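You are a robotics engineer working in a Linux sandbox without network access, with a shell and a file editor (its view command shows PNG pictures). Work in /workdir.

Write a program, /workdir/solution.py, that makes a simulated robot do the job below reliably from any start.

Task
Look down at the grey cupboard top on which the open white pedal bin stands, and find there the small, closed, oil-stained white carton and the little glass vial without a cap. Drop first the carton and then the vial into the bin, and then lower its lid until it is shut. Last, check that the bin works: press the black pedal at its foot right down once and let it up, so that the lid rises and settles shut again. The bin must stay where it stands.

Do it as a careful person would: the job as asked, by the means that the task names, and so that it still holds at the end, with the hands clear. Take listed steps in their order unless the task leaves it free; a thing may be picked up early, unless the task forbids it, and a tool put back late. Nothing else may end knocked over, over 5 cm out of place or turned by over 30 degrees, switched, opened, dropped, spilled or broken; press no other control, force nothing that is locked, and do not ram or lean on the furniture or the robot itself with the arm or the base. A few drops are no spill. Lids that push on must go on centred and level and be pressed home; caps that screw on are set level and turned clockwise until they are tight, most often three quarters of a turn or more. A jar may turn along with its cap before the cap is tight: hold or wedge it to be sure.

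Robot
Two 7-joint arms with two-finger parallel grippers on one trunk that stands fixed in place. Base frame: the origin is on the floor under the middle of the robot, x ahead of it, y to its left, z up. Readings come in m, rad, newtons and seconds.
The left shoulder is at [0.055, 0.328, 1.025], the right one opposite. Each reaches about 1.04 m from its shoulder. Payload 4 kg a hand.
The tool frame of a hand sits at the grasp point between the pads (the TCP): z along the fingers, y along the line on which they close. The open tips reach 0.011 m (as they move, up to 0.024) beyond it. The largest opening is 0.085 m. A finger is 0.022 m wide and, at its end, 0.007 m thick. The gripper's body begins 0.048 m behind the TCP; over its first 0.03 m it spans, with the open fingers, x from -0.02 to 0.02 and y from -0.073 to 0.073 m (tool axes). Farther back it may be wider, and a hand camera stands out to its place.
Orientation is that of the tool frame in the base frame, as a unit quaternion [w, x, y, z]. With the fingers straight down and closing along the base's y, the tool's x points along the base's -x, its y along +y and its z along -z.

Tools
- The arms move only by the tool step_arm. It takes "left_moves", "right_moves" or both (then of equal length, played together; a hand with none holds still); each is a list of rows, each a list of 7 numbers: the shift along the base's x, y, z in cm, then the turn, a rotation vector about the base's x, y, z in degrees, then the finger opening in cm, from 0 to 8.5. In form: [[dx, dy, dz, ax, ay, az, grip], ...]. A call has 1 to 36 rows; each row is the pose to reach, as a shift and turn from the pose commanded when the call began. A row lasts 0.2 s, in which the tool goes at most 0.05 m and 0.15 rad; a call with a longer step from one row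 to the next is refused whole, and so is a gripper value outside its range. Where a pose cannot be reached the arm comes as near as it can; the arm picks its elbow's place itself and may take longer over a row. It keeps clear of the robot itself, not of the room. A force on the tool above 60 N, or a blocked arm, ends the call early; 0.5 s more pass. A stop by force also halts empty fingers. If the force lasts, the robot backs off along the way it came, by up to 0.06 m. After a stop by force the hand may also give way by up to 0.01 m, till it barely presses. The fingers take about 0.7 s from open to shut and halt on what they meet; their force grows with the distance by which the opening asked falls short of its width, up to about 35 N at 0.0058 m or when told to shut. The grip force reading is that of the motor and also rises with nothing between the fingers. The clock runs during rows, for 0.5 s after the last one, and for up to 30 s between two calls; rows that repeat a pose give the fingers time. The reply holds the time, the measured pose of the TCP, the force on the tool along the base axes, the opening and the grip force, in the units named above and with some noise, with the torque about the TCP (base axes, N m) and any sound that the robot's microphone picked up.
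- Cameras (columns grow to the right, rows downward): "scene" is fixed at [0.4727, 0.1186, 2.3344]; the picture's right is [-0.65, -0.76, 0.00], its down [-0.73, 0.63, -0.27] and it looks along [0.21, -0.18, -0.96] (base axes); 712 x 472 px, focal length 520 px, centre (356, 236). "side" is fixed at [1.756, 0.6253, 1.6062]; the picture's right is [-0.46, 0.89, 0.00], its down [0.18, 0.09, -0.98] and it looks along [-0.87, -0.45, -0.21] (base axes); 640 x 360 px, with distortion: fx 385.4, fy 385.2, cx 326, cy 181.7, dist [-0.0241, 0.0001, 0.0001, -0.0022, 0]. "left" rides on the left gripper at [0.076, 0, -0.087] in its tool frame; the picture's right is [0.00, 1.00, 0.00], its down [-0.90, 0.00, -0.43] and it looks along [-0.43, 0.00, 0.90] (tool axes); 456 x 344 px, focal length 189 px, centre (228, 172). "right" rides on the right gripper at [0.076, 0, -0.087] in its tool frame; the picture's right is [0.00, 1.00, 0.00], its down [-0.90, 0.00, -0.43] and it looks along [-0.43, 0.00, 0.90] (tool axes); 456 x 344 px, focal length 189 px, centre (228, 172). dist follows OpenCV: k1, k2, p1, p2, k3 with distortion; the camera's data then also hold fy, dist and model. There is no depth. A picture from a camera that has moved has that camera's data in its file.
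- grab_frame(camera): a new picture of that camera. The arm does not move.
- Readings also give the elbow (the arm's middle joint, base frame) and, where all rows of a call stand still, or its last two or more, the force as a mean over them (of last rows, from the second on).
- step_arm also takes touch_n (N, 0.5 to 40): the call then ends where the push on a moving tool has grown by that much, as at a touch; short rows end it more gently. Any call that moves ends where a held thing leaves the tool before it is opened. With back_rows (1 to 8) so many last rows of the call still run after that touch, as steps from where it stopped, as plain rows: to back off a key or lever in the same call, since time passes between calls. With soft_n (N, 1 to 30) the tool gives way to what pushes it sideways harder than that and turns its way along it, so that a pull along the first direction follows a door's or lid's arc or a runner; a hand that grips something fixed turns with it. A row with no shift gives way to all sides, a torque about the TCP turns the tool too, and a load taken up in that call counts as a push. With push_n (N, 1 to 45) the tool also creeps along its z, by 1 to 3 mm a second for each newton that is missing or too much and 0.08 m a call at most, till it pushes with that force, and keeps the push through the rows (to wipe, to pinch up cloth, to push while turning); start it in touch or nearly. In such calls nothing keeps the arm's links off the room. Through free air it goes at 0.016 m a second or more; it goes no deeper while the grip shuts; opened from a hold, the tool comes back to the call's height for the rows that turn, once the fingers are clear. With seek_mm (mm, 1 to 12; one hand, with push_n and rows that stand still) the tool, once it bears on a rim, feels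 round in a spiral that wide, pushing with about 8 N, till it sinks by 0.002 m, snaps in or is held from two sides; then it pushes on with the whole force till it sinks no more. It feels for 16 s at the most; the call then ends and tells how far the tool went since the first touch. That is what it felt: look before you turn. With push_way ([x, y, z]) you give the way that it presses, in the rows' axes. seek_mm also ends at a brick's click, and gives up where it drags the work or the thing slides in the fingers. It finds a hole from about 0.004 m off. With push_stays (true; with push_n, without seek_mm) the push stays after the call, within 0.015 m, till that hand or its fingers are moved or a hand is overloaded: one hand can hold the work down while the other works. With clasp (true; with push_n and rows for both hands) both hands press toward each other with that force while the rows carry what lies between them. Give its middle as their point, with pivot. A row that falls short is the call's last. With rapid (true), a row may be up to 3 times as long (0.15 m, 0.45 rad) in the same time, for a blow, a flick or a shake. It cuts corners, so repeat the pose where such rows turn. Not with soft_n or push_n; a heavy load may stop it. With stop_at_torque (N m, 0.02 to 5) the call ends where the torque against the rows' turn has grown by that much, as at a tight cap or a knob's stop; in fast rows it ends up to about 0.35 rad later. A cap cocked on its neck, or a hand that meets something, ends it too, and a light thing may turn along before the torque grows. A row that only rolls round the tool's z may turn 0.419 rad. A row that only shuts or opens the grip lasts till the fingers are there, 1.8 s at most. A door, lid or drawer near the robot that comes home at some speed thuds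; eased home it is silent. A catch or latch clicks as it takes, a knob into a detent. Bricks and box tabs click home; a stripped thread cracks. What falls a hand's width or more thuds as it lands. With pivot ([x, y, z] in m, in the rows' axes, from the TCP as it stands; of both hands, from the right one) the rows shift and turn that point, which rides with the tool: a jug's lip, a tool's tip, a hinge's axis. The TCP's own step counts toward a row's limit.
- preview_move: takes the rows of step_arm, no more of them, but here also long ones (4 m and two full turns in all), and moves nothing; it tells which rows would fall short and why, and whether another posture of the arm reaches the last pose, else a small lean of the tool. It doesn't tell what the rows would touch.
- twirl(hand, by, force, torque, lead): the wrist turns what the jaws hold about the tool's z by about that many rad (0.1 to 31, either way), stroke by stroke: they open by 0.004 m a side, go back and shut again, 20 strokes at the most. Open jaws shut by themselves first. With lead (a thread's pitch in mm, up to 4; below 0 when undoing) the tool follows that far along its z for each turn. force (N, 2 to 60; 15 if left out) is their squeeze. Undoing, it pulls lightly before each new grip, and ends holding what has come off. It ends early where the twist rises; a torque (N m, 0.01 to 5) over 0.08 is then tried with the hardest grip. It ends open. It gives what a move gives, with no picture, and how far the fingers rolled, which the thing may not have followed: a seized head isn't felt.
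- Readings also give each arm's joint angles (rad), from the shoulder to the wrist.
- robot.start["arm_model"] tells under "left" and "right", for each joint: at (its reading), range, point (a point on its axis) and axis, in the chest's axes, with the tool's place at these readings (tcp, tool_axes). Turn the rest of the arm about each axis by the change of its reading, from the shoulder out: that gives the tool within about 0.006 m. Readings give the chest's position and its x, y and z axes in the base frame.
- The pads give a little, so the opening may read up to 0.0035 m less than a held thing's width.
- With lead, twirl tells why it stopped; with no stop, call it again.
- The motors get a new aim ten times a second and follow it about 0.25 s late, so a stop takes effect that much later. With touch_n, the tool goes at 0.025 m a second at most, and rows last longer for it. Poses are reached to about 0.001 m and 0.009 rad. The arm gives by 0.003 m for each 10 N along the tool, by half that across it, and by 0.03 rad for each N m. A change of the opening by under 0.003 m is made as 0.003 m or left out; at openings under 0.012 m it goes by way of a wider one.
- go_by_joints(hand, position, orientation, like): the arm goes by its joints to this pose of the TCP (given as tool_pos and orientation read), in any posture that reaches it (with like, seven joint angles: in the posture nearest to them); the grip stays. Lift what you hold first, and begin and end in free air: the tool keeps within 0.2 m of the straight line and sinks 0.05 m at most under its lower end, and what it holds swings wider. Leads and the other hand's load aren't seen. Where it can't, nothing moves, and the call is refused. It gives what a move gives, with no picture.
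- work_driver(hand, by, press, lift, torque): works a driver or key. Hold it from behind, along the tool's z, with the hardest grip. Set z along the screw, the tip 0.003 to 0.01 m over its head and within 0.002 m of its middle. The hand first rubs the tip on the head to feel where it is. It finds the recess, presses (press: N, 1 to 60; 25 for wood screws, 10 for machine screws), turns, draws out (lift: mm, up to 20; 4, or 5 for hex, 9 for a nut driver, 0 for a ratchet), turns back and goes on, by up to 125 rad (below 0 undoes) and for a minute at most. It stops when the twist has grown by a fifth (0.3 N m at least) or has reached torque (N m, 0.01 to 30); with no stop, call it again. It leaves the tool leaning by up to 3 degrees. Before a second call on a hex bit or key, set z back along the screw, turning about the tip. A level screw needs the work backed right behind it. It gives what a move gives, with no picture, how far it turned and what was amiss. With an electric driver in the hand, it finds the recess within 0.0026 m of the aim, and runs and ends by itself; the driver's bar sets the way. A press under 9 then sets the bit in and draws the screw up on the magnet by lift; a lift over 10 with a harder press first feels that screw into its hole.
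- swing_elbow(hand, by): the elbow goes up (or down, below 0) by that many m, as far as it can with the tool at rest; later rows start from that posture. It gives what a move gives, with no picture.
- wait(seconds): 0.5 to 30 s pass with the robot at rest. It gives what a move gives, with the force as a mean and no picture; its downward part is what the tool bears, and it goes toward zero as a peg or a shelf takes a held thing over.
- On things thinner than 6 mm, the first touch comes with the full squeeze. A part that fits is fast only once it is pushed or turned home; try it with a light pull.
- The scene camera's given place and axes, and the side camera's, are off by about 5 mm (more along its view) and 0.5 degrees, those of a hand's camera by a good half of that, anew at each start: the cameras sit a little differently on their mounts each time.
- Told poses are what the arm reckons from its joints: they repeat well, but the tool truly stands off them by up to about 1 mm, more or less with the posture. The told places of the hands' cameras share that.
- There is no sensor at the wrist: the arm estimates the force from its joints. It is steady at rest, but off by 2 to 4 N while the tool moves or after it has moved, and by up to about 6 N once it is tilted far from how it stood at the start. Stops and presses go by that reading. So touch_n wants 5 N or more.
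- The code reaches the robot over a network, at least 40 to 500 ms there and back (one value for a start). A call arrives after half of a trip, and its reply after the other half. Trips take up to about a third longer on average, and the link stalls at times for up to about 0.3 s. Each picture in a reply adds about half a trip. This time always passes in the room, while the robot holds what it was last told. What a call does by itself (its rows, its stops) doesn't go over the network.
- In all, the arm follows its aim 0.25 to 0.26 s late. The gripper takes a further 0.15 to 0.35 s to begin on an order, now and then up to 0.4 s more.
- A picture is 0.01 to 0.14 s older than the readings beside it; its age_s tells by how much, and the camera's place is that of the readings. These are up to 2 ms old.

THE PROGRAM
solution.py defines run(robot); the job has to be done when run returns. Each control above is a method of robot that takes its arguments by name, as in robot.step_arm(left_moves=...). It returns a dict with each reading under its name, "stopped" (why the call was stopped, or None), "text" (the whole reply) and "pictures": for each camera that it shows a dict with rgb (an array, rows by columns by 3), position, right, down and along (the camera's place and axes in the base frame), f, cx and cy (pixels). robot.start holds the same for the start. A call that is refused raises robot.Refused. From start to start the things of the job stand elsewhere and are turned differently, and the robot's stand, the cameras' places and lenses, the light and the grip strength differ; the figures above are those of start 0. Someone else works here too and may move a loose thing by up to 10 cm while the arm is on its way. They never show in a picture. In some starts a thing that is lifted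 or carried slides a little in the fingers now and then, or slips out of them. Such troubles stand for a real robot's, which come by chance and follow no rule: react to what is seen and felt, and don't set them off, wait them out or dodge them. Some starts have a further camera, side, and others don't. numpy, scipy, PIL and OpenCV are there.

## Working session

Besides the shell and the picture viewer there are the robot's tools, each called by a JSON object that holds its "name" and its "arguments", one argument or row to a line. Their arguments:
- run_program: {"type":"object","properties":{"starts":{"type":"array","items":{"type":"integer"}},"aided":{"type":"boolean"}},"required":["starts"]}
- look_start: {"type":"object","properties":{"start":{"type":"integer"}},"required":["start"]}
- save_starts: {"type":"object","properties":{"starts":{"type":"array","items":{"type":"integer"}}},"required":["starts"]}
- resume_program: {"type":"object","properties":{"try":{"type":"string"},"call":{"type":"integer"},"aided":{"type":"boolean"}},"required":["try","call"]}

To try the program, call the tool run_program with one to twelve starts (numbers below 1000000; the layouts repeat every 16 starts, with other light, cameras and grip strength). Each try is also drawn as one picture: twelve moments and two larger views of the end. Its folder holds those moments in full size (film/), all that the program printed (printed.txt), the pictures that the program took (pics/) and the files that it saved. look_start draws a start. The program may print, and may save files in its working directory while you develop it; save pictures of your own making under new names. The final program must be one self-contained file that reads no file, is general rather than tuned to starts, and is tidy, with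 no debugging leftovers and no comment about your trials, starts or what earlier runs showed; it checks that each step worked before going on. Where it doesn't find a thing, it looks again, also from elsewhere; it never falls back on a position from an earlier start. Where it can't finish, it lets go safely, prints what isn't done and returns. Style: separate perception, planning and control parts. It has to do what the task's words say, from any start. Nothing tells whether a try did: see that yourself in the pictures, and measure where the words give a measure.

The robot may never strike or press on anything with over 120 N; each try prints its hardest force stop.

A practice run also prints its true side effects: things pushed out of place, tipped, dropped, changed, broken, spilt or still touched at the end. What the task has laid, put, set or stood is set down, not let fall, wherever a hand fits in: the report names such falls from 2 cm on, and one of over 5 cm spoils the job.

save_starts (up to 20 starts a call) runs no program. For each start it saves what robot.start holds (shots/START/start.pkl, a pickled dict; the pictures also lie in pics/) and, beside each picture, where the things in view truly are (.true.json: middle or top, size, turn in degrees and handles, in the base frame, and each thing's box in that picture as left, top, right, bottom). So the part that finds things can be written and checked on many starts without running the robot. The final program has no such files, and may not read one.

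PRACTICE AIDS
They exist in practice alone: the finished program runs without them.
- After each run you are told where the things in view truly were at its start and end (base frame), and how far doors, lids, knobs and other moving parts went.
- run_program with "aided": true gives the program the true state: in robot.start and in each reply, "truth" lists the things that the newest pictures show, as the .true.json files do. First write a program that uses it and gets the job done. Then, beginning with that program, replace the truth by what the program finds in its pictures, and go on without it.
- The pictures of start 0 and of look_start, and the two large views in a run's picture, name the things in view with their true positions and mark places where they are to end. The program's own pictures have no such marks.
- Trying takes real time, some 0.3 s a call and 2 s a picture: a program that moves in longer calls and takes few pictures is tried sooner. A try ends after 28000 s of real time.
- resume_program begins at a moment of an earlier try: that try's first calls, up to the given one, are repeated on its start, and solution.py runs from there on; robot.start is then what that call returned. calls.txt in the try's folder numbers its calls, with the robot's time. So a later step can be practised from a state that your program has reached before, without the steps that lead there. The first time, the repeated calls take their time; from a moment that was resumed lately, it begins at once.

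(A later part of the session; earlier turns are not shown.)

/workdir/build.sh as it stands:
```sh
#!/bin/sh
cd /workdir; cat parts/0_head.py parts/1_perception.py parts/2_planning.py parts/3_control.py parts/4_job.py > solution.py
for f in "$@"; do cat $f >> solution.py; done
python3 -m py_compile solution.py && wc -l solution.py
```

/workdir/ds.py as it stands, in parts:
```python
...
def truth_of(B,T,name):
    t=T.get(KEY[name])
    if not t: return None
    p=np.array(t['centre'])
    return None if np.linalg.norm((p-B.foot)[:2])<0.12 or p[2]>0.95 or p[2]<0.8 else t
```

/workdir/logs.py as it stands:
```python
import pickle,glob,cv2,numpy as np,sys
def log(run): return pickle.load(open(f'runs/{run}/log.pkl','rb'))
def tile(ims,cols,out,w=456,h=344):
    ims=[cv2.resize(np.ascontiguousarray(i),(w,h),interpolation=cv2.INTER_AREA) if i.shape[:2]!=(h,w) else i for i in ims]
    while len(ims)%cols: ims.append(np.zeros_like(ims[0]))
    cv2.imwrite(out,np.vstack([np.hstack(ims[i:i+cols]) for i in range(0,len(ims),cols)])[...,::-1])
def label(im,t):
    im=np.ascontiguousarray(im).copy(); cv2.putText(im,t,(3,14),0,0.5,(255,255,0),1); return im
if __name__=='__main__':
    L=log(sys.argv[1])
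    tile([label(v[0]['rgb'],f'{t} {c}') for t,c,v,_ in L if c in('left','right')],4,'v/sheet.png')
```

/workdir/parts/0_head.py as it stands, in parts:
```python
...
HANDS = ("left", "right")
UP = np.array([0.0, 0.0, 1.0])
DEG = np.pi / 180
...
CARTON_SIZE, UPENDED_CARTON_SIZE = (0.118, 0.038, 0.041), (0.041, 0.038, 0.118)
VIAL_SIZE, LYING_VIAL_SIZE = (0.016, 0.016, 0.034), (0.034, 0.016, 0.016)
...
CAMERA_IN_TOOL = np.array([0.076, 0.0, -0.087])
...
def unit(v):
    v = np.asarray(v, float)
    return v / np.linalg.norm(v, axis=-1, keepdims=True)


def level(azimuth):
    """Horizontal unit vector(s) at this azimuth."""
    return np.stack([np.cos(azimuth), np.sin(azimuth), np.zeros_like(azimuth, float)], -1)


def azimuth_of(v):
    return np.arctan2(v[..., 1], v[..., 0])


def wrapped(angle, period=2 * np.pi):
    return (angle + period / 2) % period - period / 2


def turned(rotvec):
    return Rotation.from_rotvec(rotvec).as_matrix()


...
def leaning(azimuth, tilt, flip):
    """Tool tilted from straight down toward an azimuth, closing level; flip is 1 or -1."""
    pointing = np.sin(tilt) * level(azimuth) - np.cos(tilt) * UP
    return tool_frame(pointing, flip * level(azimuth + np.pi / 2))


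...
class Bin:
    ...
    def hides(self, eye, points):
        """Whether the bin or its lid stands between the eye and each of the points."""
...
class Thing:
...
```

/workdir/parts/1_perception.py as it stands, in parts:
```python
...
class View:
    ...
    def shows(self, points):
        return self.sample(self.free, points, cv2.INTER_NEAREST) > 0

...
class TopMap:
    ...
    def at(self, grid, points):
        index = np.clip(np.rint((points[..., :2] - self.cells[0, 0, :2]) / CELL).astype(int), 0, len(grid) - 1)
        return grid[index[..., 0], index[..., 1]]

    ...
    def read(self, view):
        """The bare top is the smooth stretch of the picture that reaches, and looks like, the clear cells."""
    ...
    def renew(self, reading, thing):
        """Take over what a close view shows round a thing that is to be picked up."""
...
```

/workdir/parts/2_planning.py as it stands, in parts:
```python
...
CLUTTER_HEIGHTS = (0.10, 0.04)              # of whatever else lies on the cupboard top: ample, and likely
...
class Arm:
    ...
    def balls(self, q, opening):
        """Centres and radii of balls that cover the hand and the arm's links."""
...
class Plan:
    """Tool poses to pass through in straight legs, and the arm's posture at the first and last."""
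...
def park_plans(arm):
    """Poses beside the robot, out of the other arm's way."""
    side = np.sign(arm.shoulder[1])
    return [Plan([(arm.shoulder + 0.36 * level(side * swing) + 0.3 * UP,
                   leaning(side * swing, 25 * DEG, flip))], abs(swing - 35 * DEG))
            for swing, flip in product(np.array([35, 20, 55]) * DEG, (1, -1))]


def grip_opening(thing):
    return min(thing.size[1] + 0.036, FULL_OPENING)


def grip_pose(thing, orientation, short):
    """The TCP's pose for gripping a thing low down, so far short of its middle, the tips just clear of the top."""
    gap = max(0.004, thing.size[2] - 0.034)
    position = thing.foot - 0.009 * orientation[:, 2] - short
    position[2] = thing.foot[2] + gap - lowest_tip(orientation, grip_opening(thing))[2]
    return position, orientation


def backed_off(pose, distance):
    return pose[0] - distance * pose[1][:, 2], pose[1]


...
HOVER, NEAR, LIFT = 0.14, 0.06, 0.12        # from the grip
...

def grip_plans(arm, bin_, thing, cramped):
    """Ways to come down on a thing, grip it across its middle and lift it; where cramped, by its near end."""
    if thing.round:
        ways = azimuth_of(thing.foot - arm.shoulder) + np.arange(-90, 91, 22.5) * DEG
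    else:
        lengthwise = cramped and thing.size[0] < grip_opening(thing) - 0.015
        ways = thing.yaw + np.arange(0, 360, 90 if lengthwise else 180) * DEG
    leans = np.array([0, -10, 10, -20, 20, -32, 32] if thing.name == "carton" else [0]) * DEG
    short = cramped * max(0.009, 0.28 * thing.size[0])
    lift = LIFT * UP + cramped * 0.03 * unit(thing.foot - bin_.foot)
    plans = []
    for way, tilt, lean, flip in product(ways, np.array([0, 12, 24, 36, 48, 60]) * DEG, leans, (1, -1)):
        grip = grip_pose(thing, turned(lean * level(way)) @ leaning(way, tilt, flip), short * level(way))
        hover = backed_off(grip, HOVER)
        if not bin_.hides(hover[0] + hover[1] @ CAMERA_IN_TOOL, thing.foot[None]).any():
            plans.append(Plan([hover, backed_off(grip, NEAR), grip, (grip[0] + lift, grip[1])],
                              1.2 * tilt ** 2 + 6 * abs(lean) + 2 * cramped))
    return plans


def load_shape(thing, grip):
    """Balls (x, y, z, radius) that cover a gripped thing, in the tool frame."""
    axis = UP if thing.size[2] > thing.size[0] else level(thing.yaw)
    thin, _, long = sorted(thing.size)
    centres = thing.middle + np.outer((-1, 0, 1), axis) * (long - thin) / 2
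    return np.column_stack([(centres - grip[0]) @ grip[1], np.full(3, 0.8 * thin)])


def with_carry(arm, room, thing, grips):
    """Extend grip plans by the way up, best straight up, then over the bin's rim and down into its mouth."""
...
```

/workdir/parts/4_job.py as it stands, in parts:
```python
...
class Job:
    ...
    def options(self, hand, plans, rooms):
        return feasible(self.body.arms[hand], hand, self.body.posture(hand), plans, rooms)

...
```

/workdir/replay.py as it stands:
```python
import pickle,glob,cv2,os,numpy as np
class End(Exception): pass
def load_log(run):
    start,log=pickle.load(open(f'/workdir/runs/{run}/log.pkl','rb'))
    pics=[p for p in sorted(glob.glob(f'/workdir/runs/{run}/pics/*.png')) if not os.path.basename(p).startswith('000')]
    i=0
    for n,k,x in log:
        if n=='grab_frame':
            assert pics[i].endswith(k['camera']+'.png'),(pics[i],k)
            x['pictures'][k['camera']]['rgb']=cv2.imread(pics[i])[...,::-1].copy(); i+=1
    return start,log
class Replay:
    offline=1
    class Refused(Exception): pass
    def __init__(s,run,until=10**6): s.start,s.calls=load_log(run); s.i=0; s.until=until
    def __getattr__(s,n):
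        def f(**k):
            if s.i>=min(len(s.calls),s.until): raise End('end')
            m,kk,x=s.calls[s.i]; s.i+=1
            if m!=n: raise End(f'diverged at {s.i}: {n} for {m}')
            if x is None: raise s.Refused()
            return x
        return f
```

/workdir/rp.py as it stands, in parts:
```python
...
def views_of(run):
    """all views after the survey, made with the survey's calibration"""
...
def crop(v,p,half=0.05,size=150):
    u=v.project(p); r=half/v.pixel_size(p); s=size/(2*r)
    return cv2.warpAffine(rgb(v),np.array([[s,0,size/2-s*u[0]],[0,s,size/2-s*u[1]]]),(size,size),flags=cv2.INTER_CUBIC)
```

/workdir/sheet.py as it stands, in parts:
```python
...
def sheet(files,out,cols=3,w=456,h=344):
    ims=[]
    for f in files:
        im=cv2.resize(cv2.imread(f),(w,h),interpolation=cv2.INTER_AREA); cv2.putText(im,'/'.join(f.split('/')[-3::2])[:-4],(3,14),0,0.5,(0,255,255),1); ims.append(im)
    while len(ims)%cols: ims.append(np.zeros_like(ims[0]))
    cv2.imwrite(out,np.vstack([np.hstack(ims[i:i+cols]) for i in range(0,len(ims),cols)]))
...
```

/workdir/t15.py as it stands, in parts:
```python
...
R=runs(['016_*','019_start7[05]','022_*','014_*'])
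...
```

```bash
cd /workdir && for r in runs/022_start80 runs/022_start92 runs/016_start48; do echo "== $r"; tail -n 8 $r/printed.txt | cut -c1-600; done; cat t13.py; cat ds.py; nproc
```

```text
== runs/022_start80
bin 0.694 -0.019 0.859 135.3; #28 carton 0.622 0.298 50 0.72(6); T 0.620 0.297 0.880 y140 t0 r0.325; #31 c l 1.4; grip 0.74 0.82  23.1N; 
DROP r0.28 #54 carton 0.742 0.195 149 0.80(3); T 0.740 0.195 0.880 y59 t0 r0.219; #57 c l 1.4; grip 0.86 0.49  18.5N; 
DROP r0.15 #109 carton 0.820 0.204 170 0.47(11); T 0.816 0.204 0.882 y-100 t180 r0.254; #112 c l 7.0; NOGRIP 0.32 0.31  0.0N; #149 carton 0.821 0.204 -10 0.43(10); T 0.816 0.204 0.882 y-100 t180 r0.254; #152 c l 7.7; grip 0.36 0.32  18.0N; 
DROP up0.15 #202 carton 0.826 0.214 -6 0.42(10); T 0.823 0.214 0.882 y-97 t180 r0.266; #205 c l 8.5; grip 0.28 0.29  18.5N; OK; #234 vial 0.653 -0.381 0 0.74(6); T 0.650 -0.382 0.877 y141 t0 r0.365; #237 v r 1.8; grip 0.77 0.85  42.7N; 
DROP r0.14 #254 vial 0.634 -0.143 1 ALT 0.52(3); T 0.630 -0.147 0.867 y79 t92 r0.143; TROUBLE there is no free way to the vial; 
== runs/022_start92
bin 0.681 -0.044 0.861 134.3; #28 carton 0.651 0.278 31 0.59(6); T 0.649 0.278 0.880 y-60 t0 r0.324; #31 c l 1.4; grip 0.56 0.75  21.3N; [45 row 6 (left hand): the held thing left the tool;  thud] 
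DROP r0.22 #54 carton 0.716 0.231 158 0.75(3); T 0.714 0.231 0.880 y-112 t0 r0.277; #57 c l 1.3; grip 0.81 0.81  21.7N; [70 row 5 (left hand): the held thing left the tool;  ] LOST-LIFT; #76 carton 0.727 0.225 159 0.70(2); T 0.725 0.225 0.880 y-111 t0 r0.273; #79 c l 1.3; grip 0.75 0.78  21.5N; 
DROP r0.19 #115 carton 0.773 0.112 123 0.54(6); T 0.771 0.112 0.880 y-147 t0 r0.180; #118 c l 2.2; grip 0.48 0.64  21.9N; OK; #147 vial 0.646 -0.341 0 0.76(6); T 0.645 -0.342 0.877 y-20 t0 r0.300; #150 v r 1.7; grip 0.78 0.79  41.8N; 
DROP up0.38 #165 vial 0.692 -0.347 0 0.63(2); T 0.690 -0.348 0.867 y-86 t92 r0.304; #168 v r 2.2; NOGRIP 0.56  0.1N; #173 vial 0.691 -0.346 -2 ALT 0.56(2); T 0.690 -0.348 0.867 y-86 t92 r0.304; #176 v r 2.2; grip 0.67 0.56  41.8N; [184 row 9 (right hand): the held thing left the tool; thud] 
DROP r0.16 #193 vial 0.691 -0.182 0 0.75(3); T 0.707 -0.176 0.867 y111 t92 r0.134; #196 v r 6.3; NOGRIP 0.47  0.0N; #232 vial 0.683 -0.180 0 0.41(10); T 0.707 -0.176 0.867 y111 t92 r0.134; #236 v r 6.4; NOGRIP 0.53 0.50  0.2N; #248 vial 0.692 -0.179 0 0.52(2); T 0.698 -0.178 0.867 y86 t92 r0.135; #252 v r 7.2; NOGRIP 0.62 0.55  0.1N; #264 vial 0.708 -0.177 165 ALT 0.52(2); T 0.707 -0.178 0.867 y86 t92 r0.136; TROUBLE there is no free way to the vial; 
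== runs/016_start48
bin 0.693 -0.021 0.859 134.8; #28 carton 0.623 0.297 51 0.73(6); #31 c l 1.4; grip 0.80 0.76  10.6N; DROP 0.01; [45 thud] [([0.62, 0.295, 0.88], 139.0, 0)]; #52 carton 0.623 0.296 50 0.76(2); #55 c l 1.4; grip 0.71 0.81  10.8N; [72 thud] #83 vial 0.653 -0.380 0 0.75(6); #86 v r 1.8; grip 0.85 0.79  19.7N; DROP 0.72; [94 thud] [([0.752, -0.14, 0.867], -52.0, 92)]; #103 vial 0.752 -0.135 33 ALT 0.50(3); TROUBLE there is no free way to the vial; 
exec(open('rp.py').read())
import time
rng=np.random.default_rng(1)
name=sys.argv[1]
for r in sys.argv[2:]:
    B,top,V,sv=views_of(r); R=Replay(r); job=Job(R); job.bin=B; job.top=top
    job.body.state=[x for m,k,x in R.calls[:sv[-1][0]] if m=='go_by_joints'][-1]
    for h in HANDS:
        arm=job.body.arms[h]; p=job.options(h,park_plans(arm),[job.room(h)])[0]; c,rr=arm.balls(p.first[None],0.085); job.parked[h]=(c[0],rr)
    out=[]
    for az in ((95,) if name=='carton' else (250,)):
      for rel in (0,45,90):
        for gap in ((0.002,0.015,0.03,0.05) if name=='carton' else (0.0,0.006,0.015)):
            size=CARTON_SIZE if name=='carton' else LYING_VIAL_SIZE
            d=0.125
            while Thing(name,B.foot+d*level(az*DEG),(az+rel)*DEG,size).distance(B.foot)<0.125+gap: d+=0.001
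            t=Thing(name,B.foot+d*level(az*DEG),(az+rel)*DEG,size)
            top.to_clutter=top.measure_clutter() if name!='carton' else np.where(np.linalg.norm(top.cells-t.foot,axis=-1)<0.2,np.maximum(top.to_clutter,0.1),top.to_clutter)
            t0=time.time()
            for ch in CLUTTER_HEIGHTS:
                ps=[p for h in HANDS for p in job.pick_plans(h,job.room(h,clutter_height=ch),t)]
                if ps: break
            lk=sum(len(job.options(h,look_plans(job.body.arms[h],B,t.foot+0.02*UP,(0.28,0.35,0.45),np.array((15,30,45))*DEG),[job.room(h)])) for h in HANDS)
            out.append('%d/%d:%s%s'%(rel,gap*1000,'%.1f'%min(p.cost for p in ps) if ps else 'X','' if lk else 'nolook'))
    print(r[9:],' '.join(out),'%.0fs'%(time.time()-t0),flush=True)
"""cache per run: bin, top, views with truth"""
exec(open('rp.py').read())
import glob,os
from multiprocessing import Pool
KEY={'vial':'capless vial','carton':'oil-stained carton'}
def runs(pats): return [r[5:] for r in sorted(sum([glob.glob('runs/'+a) for a in pats],[])) if os.path.exists(r+'/log.pkl')]
def truth_of(B,T,name):
    t=T.get(KEY[name])
    if not t: return None
    p=np.array(t['centre'])
    return None if np.linalg.norm((p-B.foot)[:2])<0.12 or p[2]>0.95 or p[2]<0.8 else t
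2
```

```bash
cd /workdir && cat > t23.py <<'EOF'
exec(open('rp.py').read())
import time
cases=[('022_start80',0.634,-0.143,1),('022_start80',0.630,-0.147,-11),('022_start92',0.708,-0.177,165),('022_start92',0.707,-0.178,176),('016_start48',0.752,-0.135,33),('016_start48',0.752,-0.14,38)]
last=None
for r,x,y,yaw in cases:
    if r!=last:
        B,top,V,sv=views_of(r); R=Replay(r); job=Job(R); job.bin=B; job.top=top; last=r
        job.body.state=[x for m,k,x in R.calls[:sv[-1][0]] if m=='go_by_joints'][-1]
        for h in HANDS:
            arm=job.body.arms[h]; p=job.options(h,park_plans(arm),[job.room(h)])[0]; c,rr=arm.balls(p.first[None],0.085); job.parked[h]=(c[0],rr)
        v=[o[2] for o in V if o[1] in HANDS][-1]
    t=Thing('vial',np.array([x,y,B.foot[2]]),yaw*DEG,LYING_VIAL_SIZE); top.renew(top.read(v),t)
    print(r,'r %.3f az %.0f yaw %d'%(np.linalg.norm(t.foot-B.foot),azimuth_of(t.foot-B.foot)/DEG,yaw),'clut %.3f beyond %.3f'%(top.at(top.to_clutter,t.foot),top.at(top.beyond,t.foot)))
    for ch in CLUTTER_HEIGHTS:
      for h in HANDS:
        room=job.room(h,clutter_height=ch); arm=job.body.arms[h]; narrow=replace(room,opening=grip_opening(t)); rooms=[room]+[replace(narrow,touches=('top',))]*2
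        o=[]
        for cr in (False,True):
            P=grip_plans(arm,B,t,cr); G=job.options(h,P,rooms); C=with_carry(arm,narrow,t,G[:40]) if G else []
            o.append('%d/%d/%d %s'%(len(P),len(G),len(C),'%.1f'%min(p.cost for p in C) if C else ''))
        print('   ',ch,h,o)
EOF
OMP_NUM_THREADS=1 python3 t23.py
```

```text
022_start80 r 0.138 az -116 yaw 1 clut 0.154 beyond -0.141
    0.1 left ['12/0/0 ', '25/0/0 ']
    0.1 right ['12/0/0 ', '25/0/0 ']
    0.04 left ['12/0/0 ', '25/0/0 ']
    0.04 right ['12/0/0 ', '25/0/0 ']
022_start80 r 0.143 az -117 yaw -11 clut 0.155 beyond -0.138
    0.1 left ['24/0/0 ', '36/0/0 ']
    0.1 right ['24/0/0 ', '36/29/29 4.9']
    0.04 left ['24/0/0 ', '36/0/0 ']
    0.04 right ['24/0/0 ', '36/29/29 4.9']
022_start92 r 0.135 az -79 yaw 165 clut 0.063 beyond -0.246
    0.1 left ['12/0/0 ', '24/0/0 ']
    0.1 right ['12/0/0 ', '24/0/0 ']
    0.04 left ['12/0/0 ', '24/0/0 ']
    0.04 right ['12/0/0 ', '24/0/0 ']
022_start92 r 0.136 az -79 yaw 176 clut 0.063 beyond -0.246
    0.1 left ['24/0/0 ', '36/0/0 ']
    0.1 right ['24/0/0 ', '36/0/0 ']
    0.04 left ['24/0/0 ', '36/0/0 ']
    0.04 right ['24/0/0 ', '36/13/13 7.3']
016_start48 r 0.129 az -63 yaw 33 clut 0.039 beyond -0.261
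    0.1 left ['0/0/0 ', '0/0/0 ']
    0.1 right ['0/0/0 ', '0/0/0 ']
    0.04 left ['0/0/0 ', '0/0/0 ']
    0.04 right ['0/0/0 ', '0/0/0 ']
016_start48 r 0.133 az -64 yaw 38 clut 0.038 beyond -0.261
    0.1 left ['24/0/0 ', '36/0/0 ']
    0.1 right ['24/0/0 ', '36/0/0 ']
    0.04 left ['24/0/0 ', '36/0/0 ']
    0.04 right ['24/0/0 ', '36/0/0 ']
```

```bash
cd /workdir && python3 - <<'EOF'
p='parts/2_planning.py'; s=open(p).read()
old=s[s.index('def grip_plans('):s.index('def load_shape(')]
new='''def grip_plans(arm, bin_, thing, cramped):
    """Ways to come down on a thing, grip it across its middle and lift it.

    Where it is cramped, the thing is taken by its near end, and from any side that fits between the fingers.
    """
    if thing.round:
        ways = azimuth_of(thing.foot - arm.shoulder) + np.arange(-90, 91, 22.5) * DEG
    else:
        step = {LYING_VIAL_SIZE: 15, UPENDED_CARTON_SIZE: 90}.get(thing.size, 180) if cramped else 180
        ways = thing.yaw + np.arange(0, 360, step) * DEG
    leans = np.array([0, -10, 10, -20, 20, -32, 32] if thing.name == "carton" else [0]) * DEG
    short = cramped * max(0.009, 0.28 * thing.size[0])
    lift = LIFT * UP + cramped * 0.03 * unit(thing.foot - bin_.foot)
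    plans = []
    for way, tilt, lean, flip in product(ways, np.array([0, 12, 24, 36, 48, 60]) * DEG, leans, (1, -1)):
        grip = grip_pose(thing, turned(lean * level(way)) @ leaning(way, tilt, flip), short * level(way))
        hover = backed_off(grip, HOVER)
        askew = 0 if thing.round else abs(wrapped(way - thing.yaw, np.pi / 2))
        if not bin_.hides(hover[0] + hover[1] @ CAMERA_IN_TOOL, thing.foot[None]).any():
            plans.append(Plan([hover, backed_off(grip, NEAR), grip, (grip[0] + lift, grip[1])],
                              1.2 * tilt ** 2 + 6 * abs(lean) + 4 * askew + 2 * cramped))
    return plans


'''
open(p,'w').write(s.replace(old,new))
EOF
sed -i "s/'%.1f'%min(p.cost for p in C) if C else ''/(lambda p:'%.1f way%d tilt%d'%(p.cost,azimuth_of(p.poses[0][1][:,2])\/DEG,np.arccos(-p.poses[0][1][2,2])\/DEG))(min(C,key=lambda p:p.cost)) if C else ''/" t23.py; OMP_NUM_THREADS=1 python3 t23.py | grep -v left
```

```text
022_start80 r 0.138 az -116 yaw 1 clut 0.154 beyond -0.141
    0.1 right ['12/0/0 ', '181/87/40 6.6 way76 tilt36']
    0.04 right ['12/0/0 ', '181/87/40 6.6 way76 tilt36']
022_start80 r 0.143 az -117 yaw -11 clut 0.155 beyond -0.138
    0.1 right ['24/0/0 ', '184/138/40 4.9 way79 tilt36']
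    0.04 right ['24/0/0 ', '184/138/40 4.9 way79 tilt36']
022_start92 r 0.135 az -79 yaw 165 clut 0.063 beyond -0.246
    0.1 right ['12/0/0 ', '169/0/0 ']
    0.04 right ['12/0/0 ', '169/12/11 8.1 way89 tilt36']
022_start92 r 0.136 az -79 yaw 176 clut 0.063 beyond -0.246
    0.1 right ['24/0/0 ', '180/0/0 ']
    0.04 right ['24/0/0 ', '180/12/12 7.3 way85 tilt36']
016_start48 r 0.129 az -63 yaw 33 clut 0.039 beyond -0.261
    0.1 right ['0/0/0 ', '0/0/0 ']
    0.04 right ['0/0/0 ', '0/0/0 ']
016_start48 r 0.133 az -64 yaw 38 clut 0.038 beyond -0.261
    0.1 right ['24/0/0 ', '168/0/0 ']
    0.04 right ['24/0/0 ', '168/0/0 ']
```

```bash
cd /workdir && ./build.sh tail.py drop2.py && OMP_NUM_THREADS=1 timeout 570 python3 t22.py carton '016_*' '022_*'
```

```text
1573 solution.py
time [0.4 0.5 0.8]
near FP [0.44 0.4  0.4  0.36 0.34]  | U 133/140 [0.4  0.66 0.74 0.81] wrong 0 e[ 1.  3. 19.] | L 41/41 [0.14 0.41 0.52 0.57] wrong 0 e[ 3. 11. 18.]
far FP [0.45 0.45 0.43 0.4  0.37]  | U 45/47 [0.28 0.67 0.7  0.75] wrong 0 e[ 3.  5. 17.]
scene FP [0.4  0.39 0.39 0.36 0.33]  | U 31/33 [0.41 0.7  0.76 0.81] wrong 0 e[ 6. 11. 16.] | L 6/6 [0.5  0.52 0.53 0.55] wrong 0 e[ 9. 13. 14.]
```

View /workdir/v/a.png

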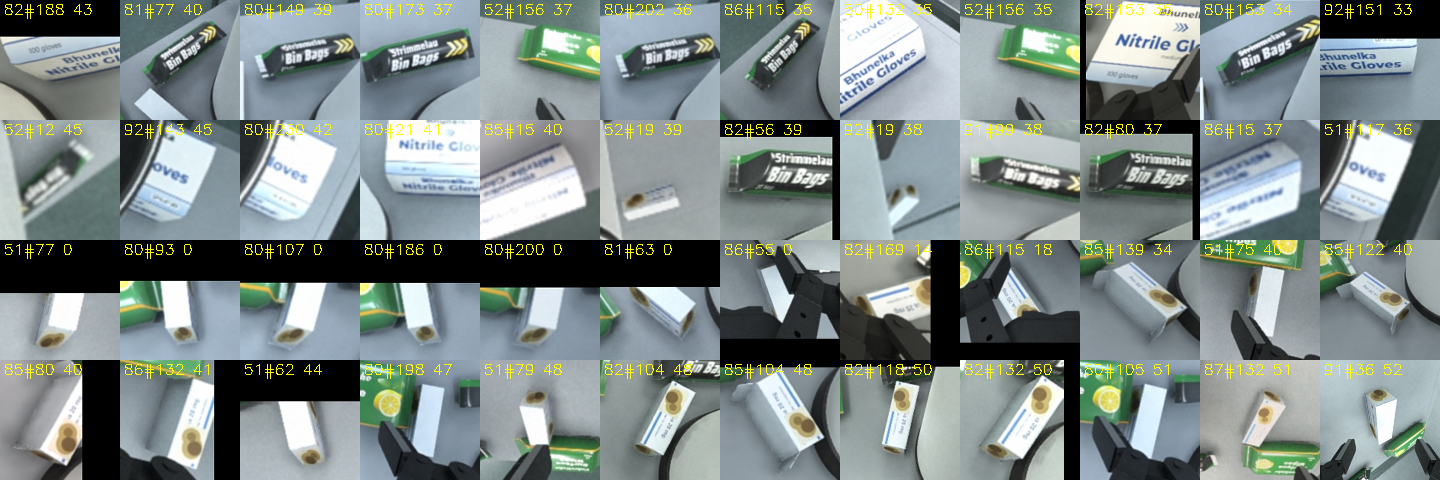

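```bash
cd /workdir && ls runs | grep start85; ls runs/022_start85; cat runs/022_start85/printed.txt | cut -c1-700; cat > t24.py <<'EOF'
exec(open('ds.py').read())
B,top,V,sv=views_of('022_start85'); sheet=[]
for i,c,v,T,now in V:
    t=truth_of(B,T,'carton')
    if t and c in HANDS and np.linalg.norm(v.eye-t['centre'])<0.4 and v.shows(np.array([[t['centre']]]))[0,0]: sheet.append(label(crop(v,np.array(t['centre']),0.1,240),'%d t%d'%(i,t.get('tilt',0))))
tile(sheet[:18],6,'v/b.png',240,240)
EOF
OMP_NUM_THREADS=1 python3 t24.py
```

```text
022_start85
cache.pkl
calls.txt
film
film.png
log.pkl
pics
printed.txt
solution.py
bin 0.670 -0.223 0.858 167.3; #29 carton 0.558 0.078 142 0.77(6); T 0.557 0.076 0.880 y53 t0 r0.320; #33 c r 1.3; grip 0.83 0.81  17.5N; 
DROP r0.26 #56 carton 0.559 0.210 68 0.77(3); T 0.557 0.208 0.882 y157 t180 r0.445; #59 c r 1.5; grip 0.71 0.70  16.3N; 
DROP r0.20 #146 carton None -(18); T 0.712 -0.044 0.878 y-74 t89 r0.184; unseen; TROUBLE the carton was not found; #153 vial 0.638 -0.513 0 0.76(6); T 0.636 -0.513 0.877 y-129 t0 r0.292; #156 v r 0.6; grip 0.82 0.66  30.9N; 
DROP up0.63 #173 vial 0.507 -0.494 0 0.74(3); T 0.512 -0.497 0.867 y-91 t92 r0.317; #176 v r 0.5; NOGRIP 0.62  0.1N; #181 vial 0.507 -0.494 0 0.74(2); T 0.512 -0.497 0.867 y-91 t92 r0.317; #184 v r 0.5; grip 0.66 0.65  31.1N; 
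DROP r0.15 #201 vial 0.644 -0.466 151 ALT 0.66(3); T 0.641 -0.467 0.867 y-104 t92 r0.246; #204 v r 0.5; NOGRIP 0.62 0.68  0.0N; #211 vial 0.646 -0.468 0 0.70(2); T 0.641 -0.467 0.867 y-104 t92 r0.246; #214 v r 0.5; grip 0.68 0.68  30.9N; OK; 
```

View /workdir/v/b.png

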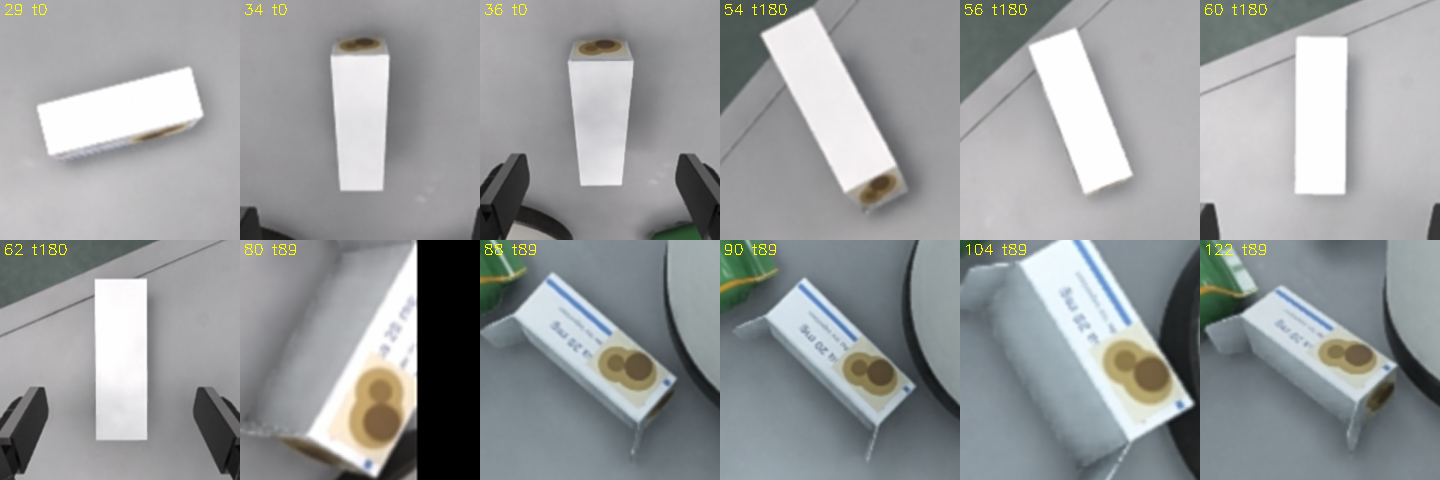

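```bash
cd /workdir && sed -i "s/^DROPS=.*/DROPS={'carton':2,'vial':2}/" drop2.py && ./build.sh tail.py drop2.py
```

```text
1573 solution.py
```

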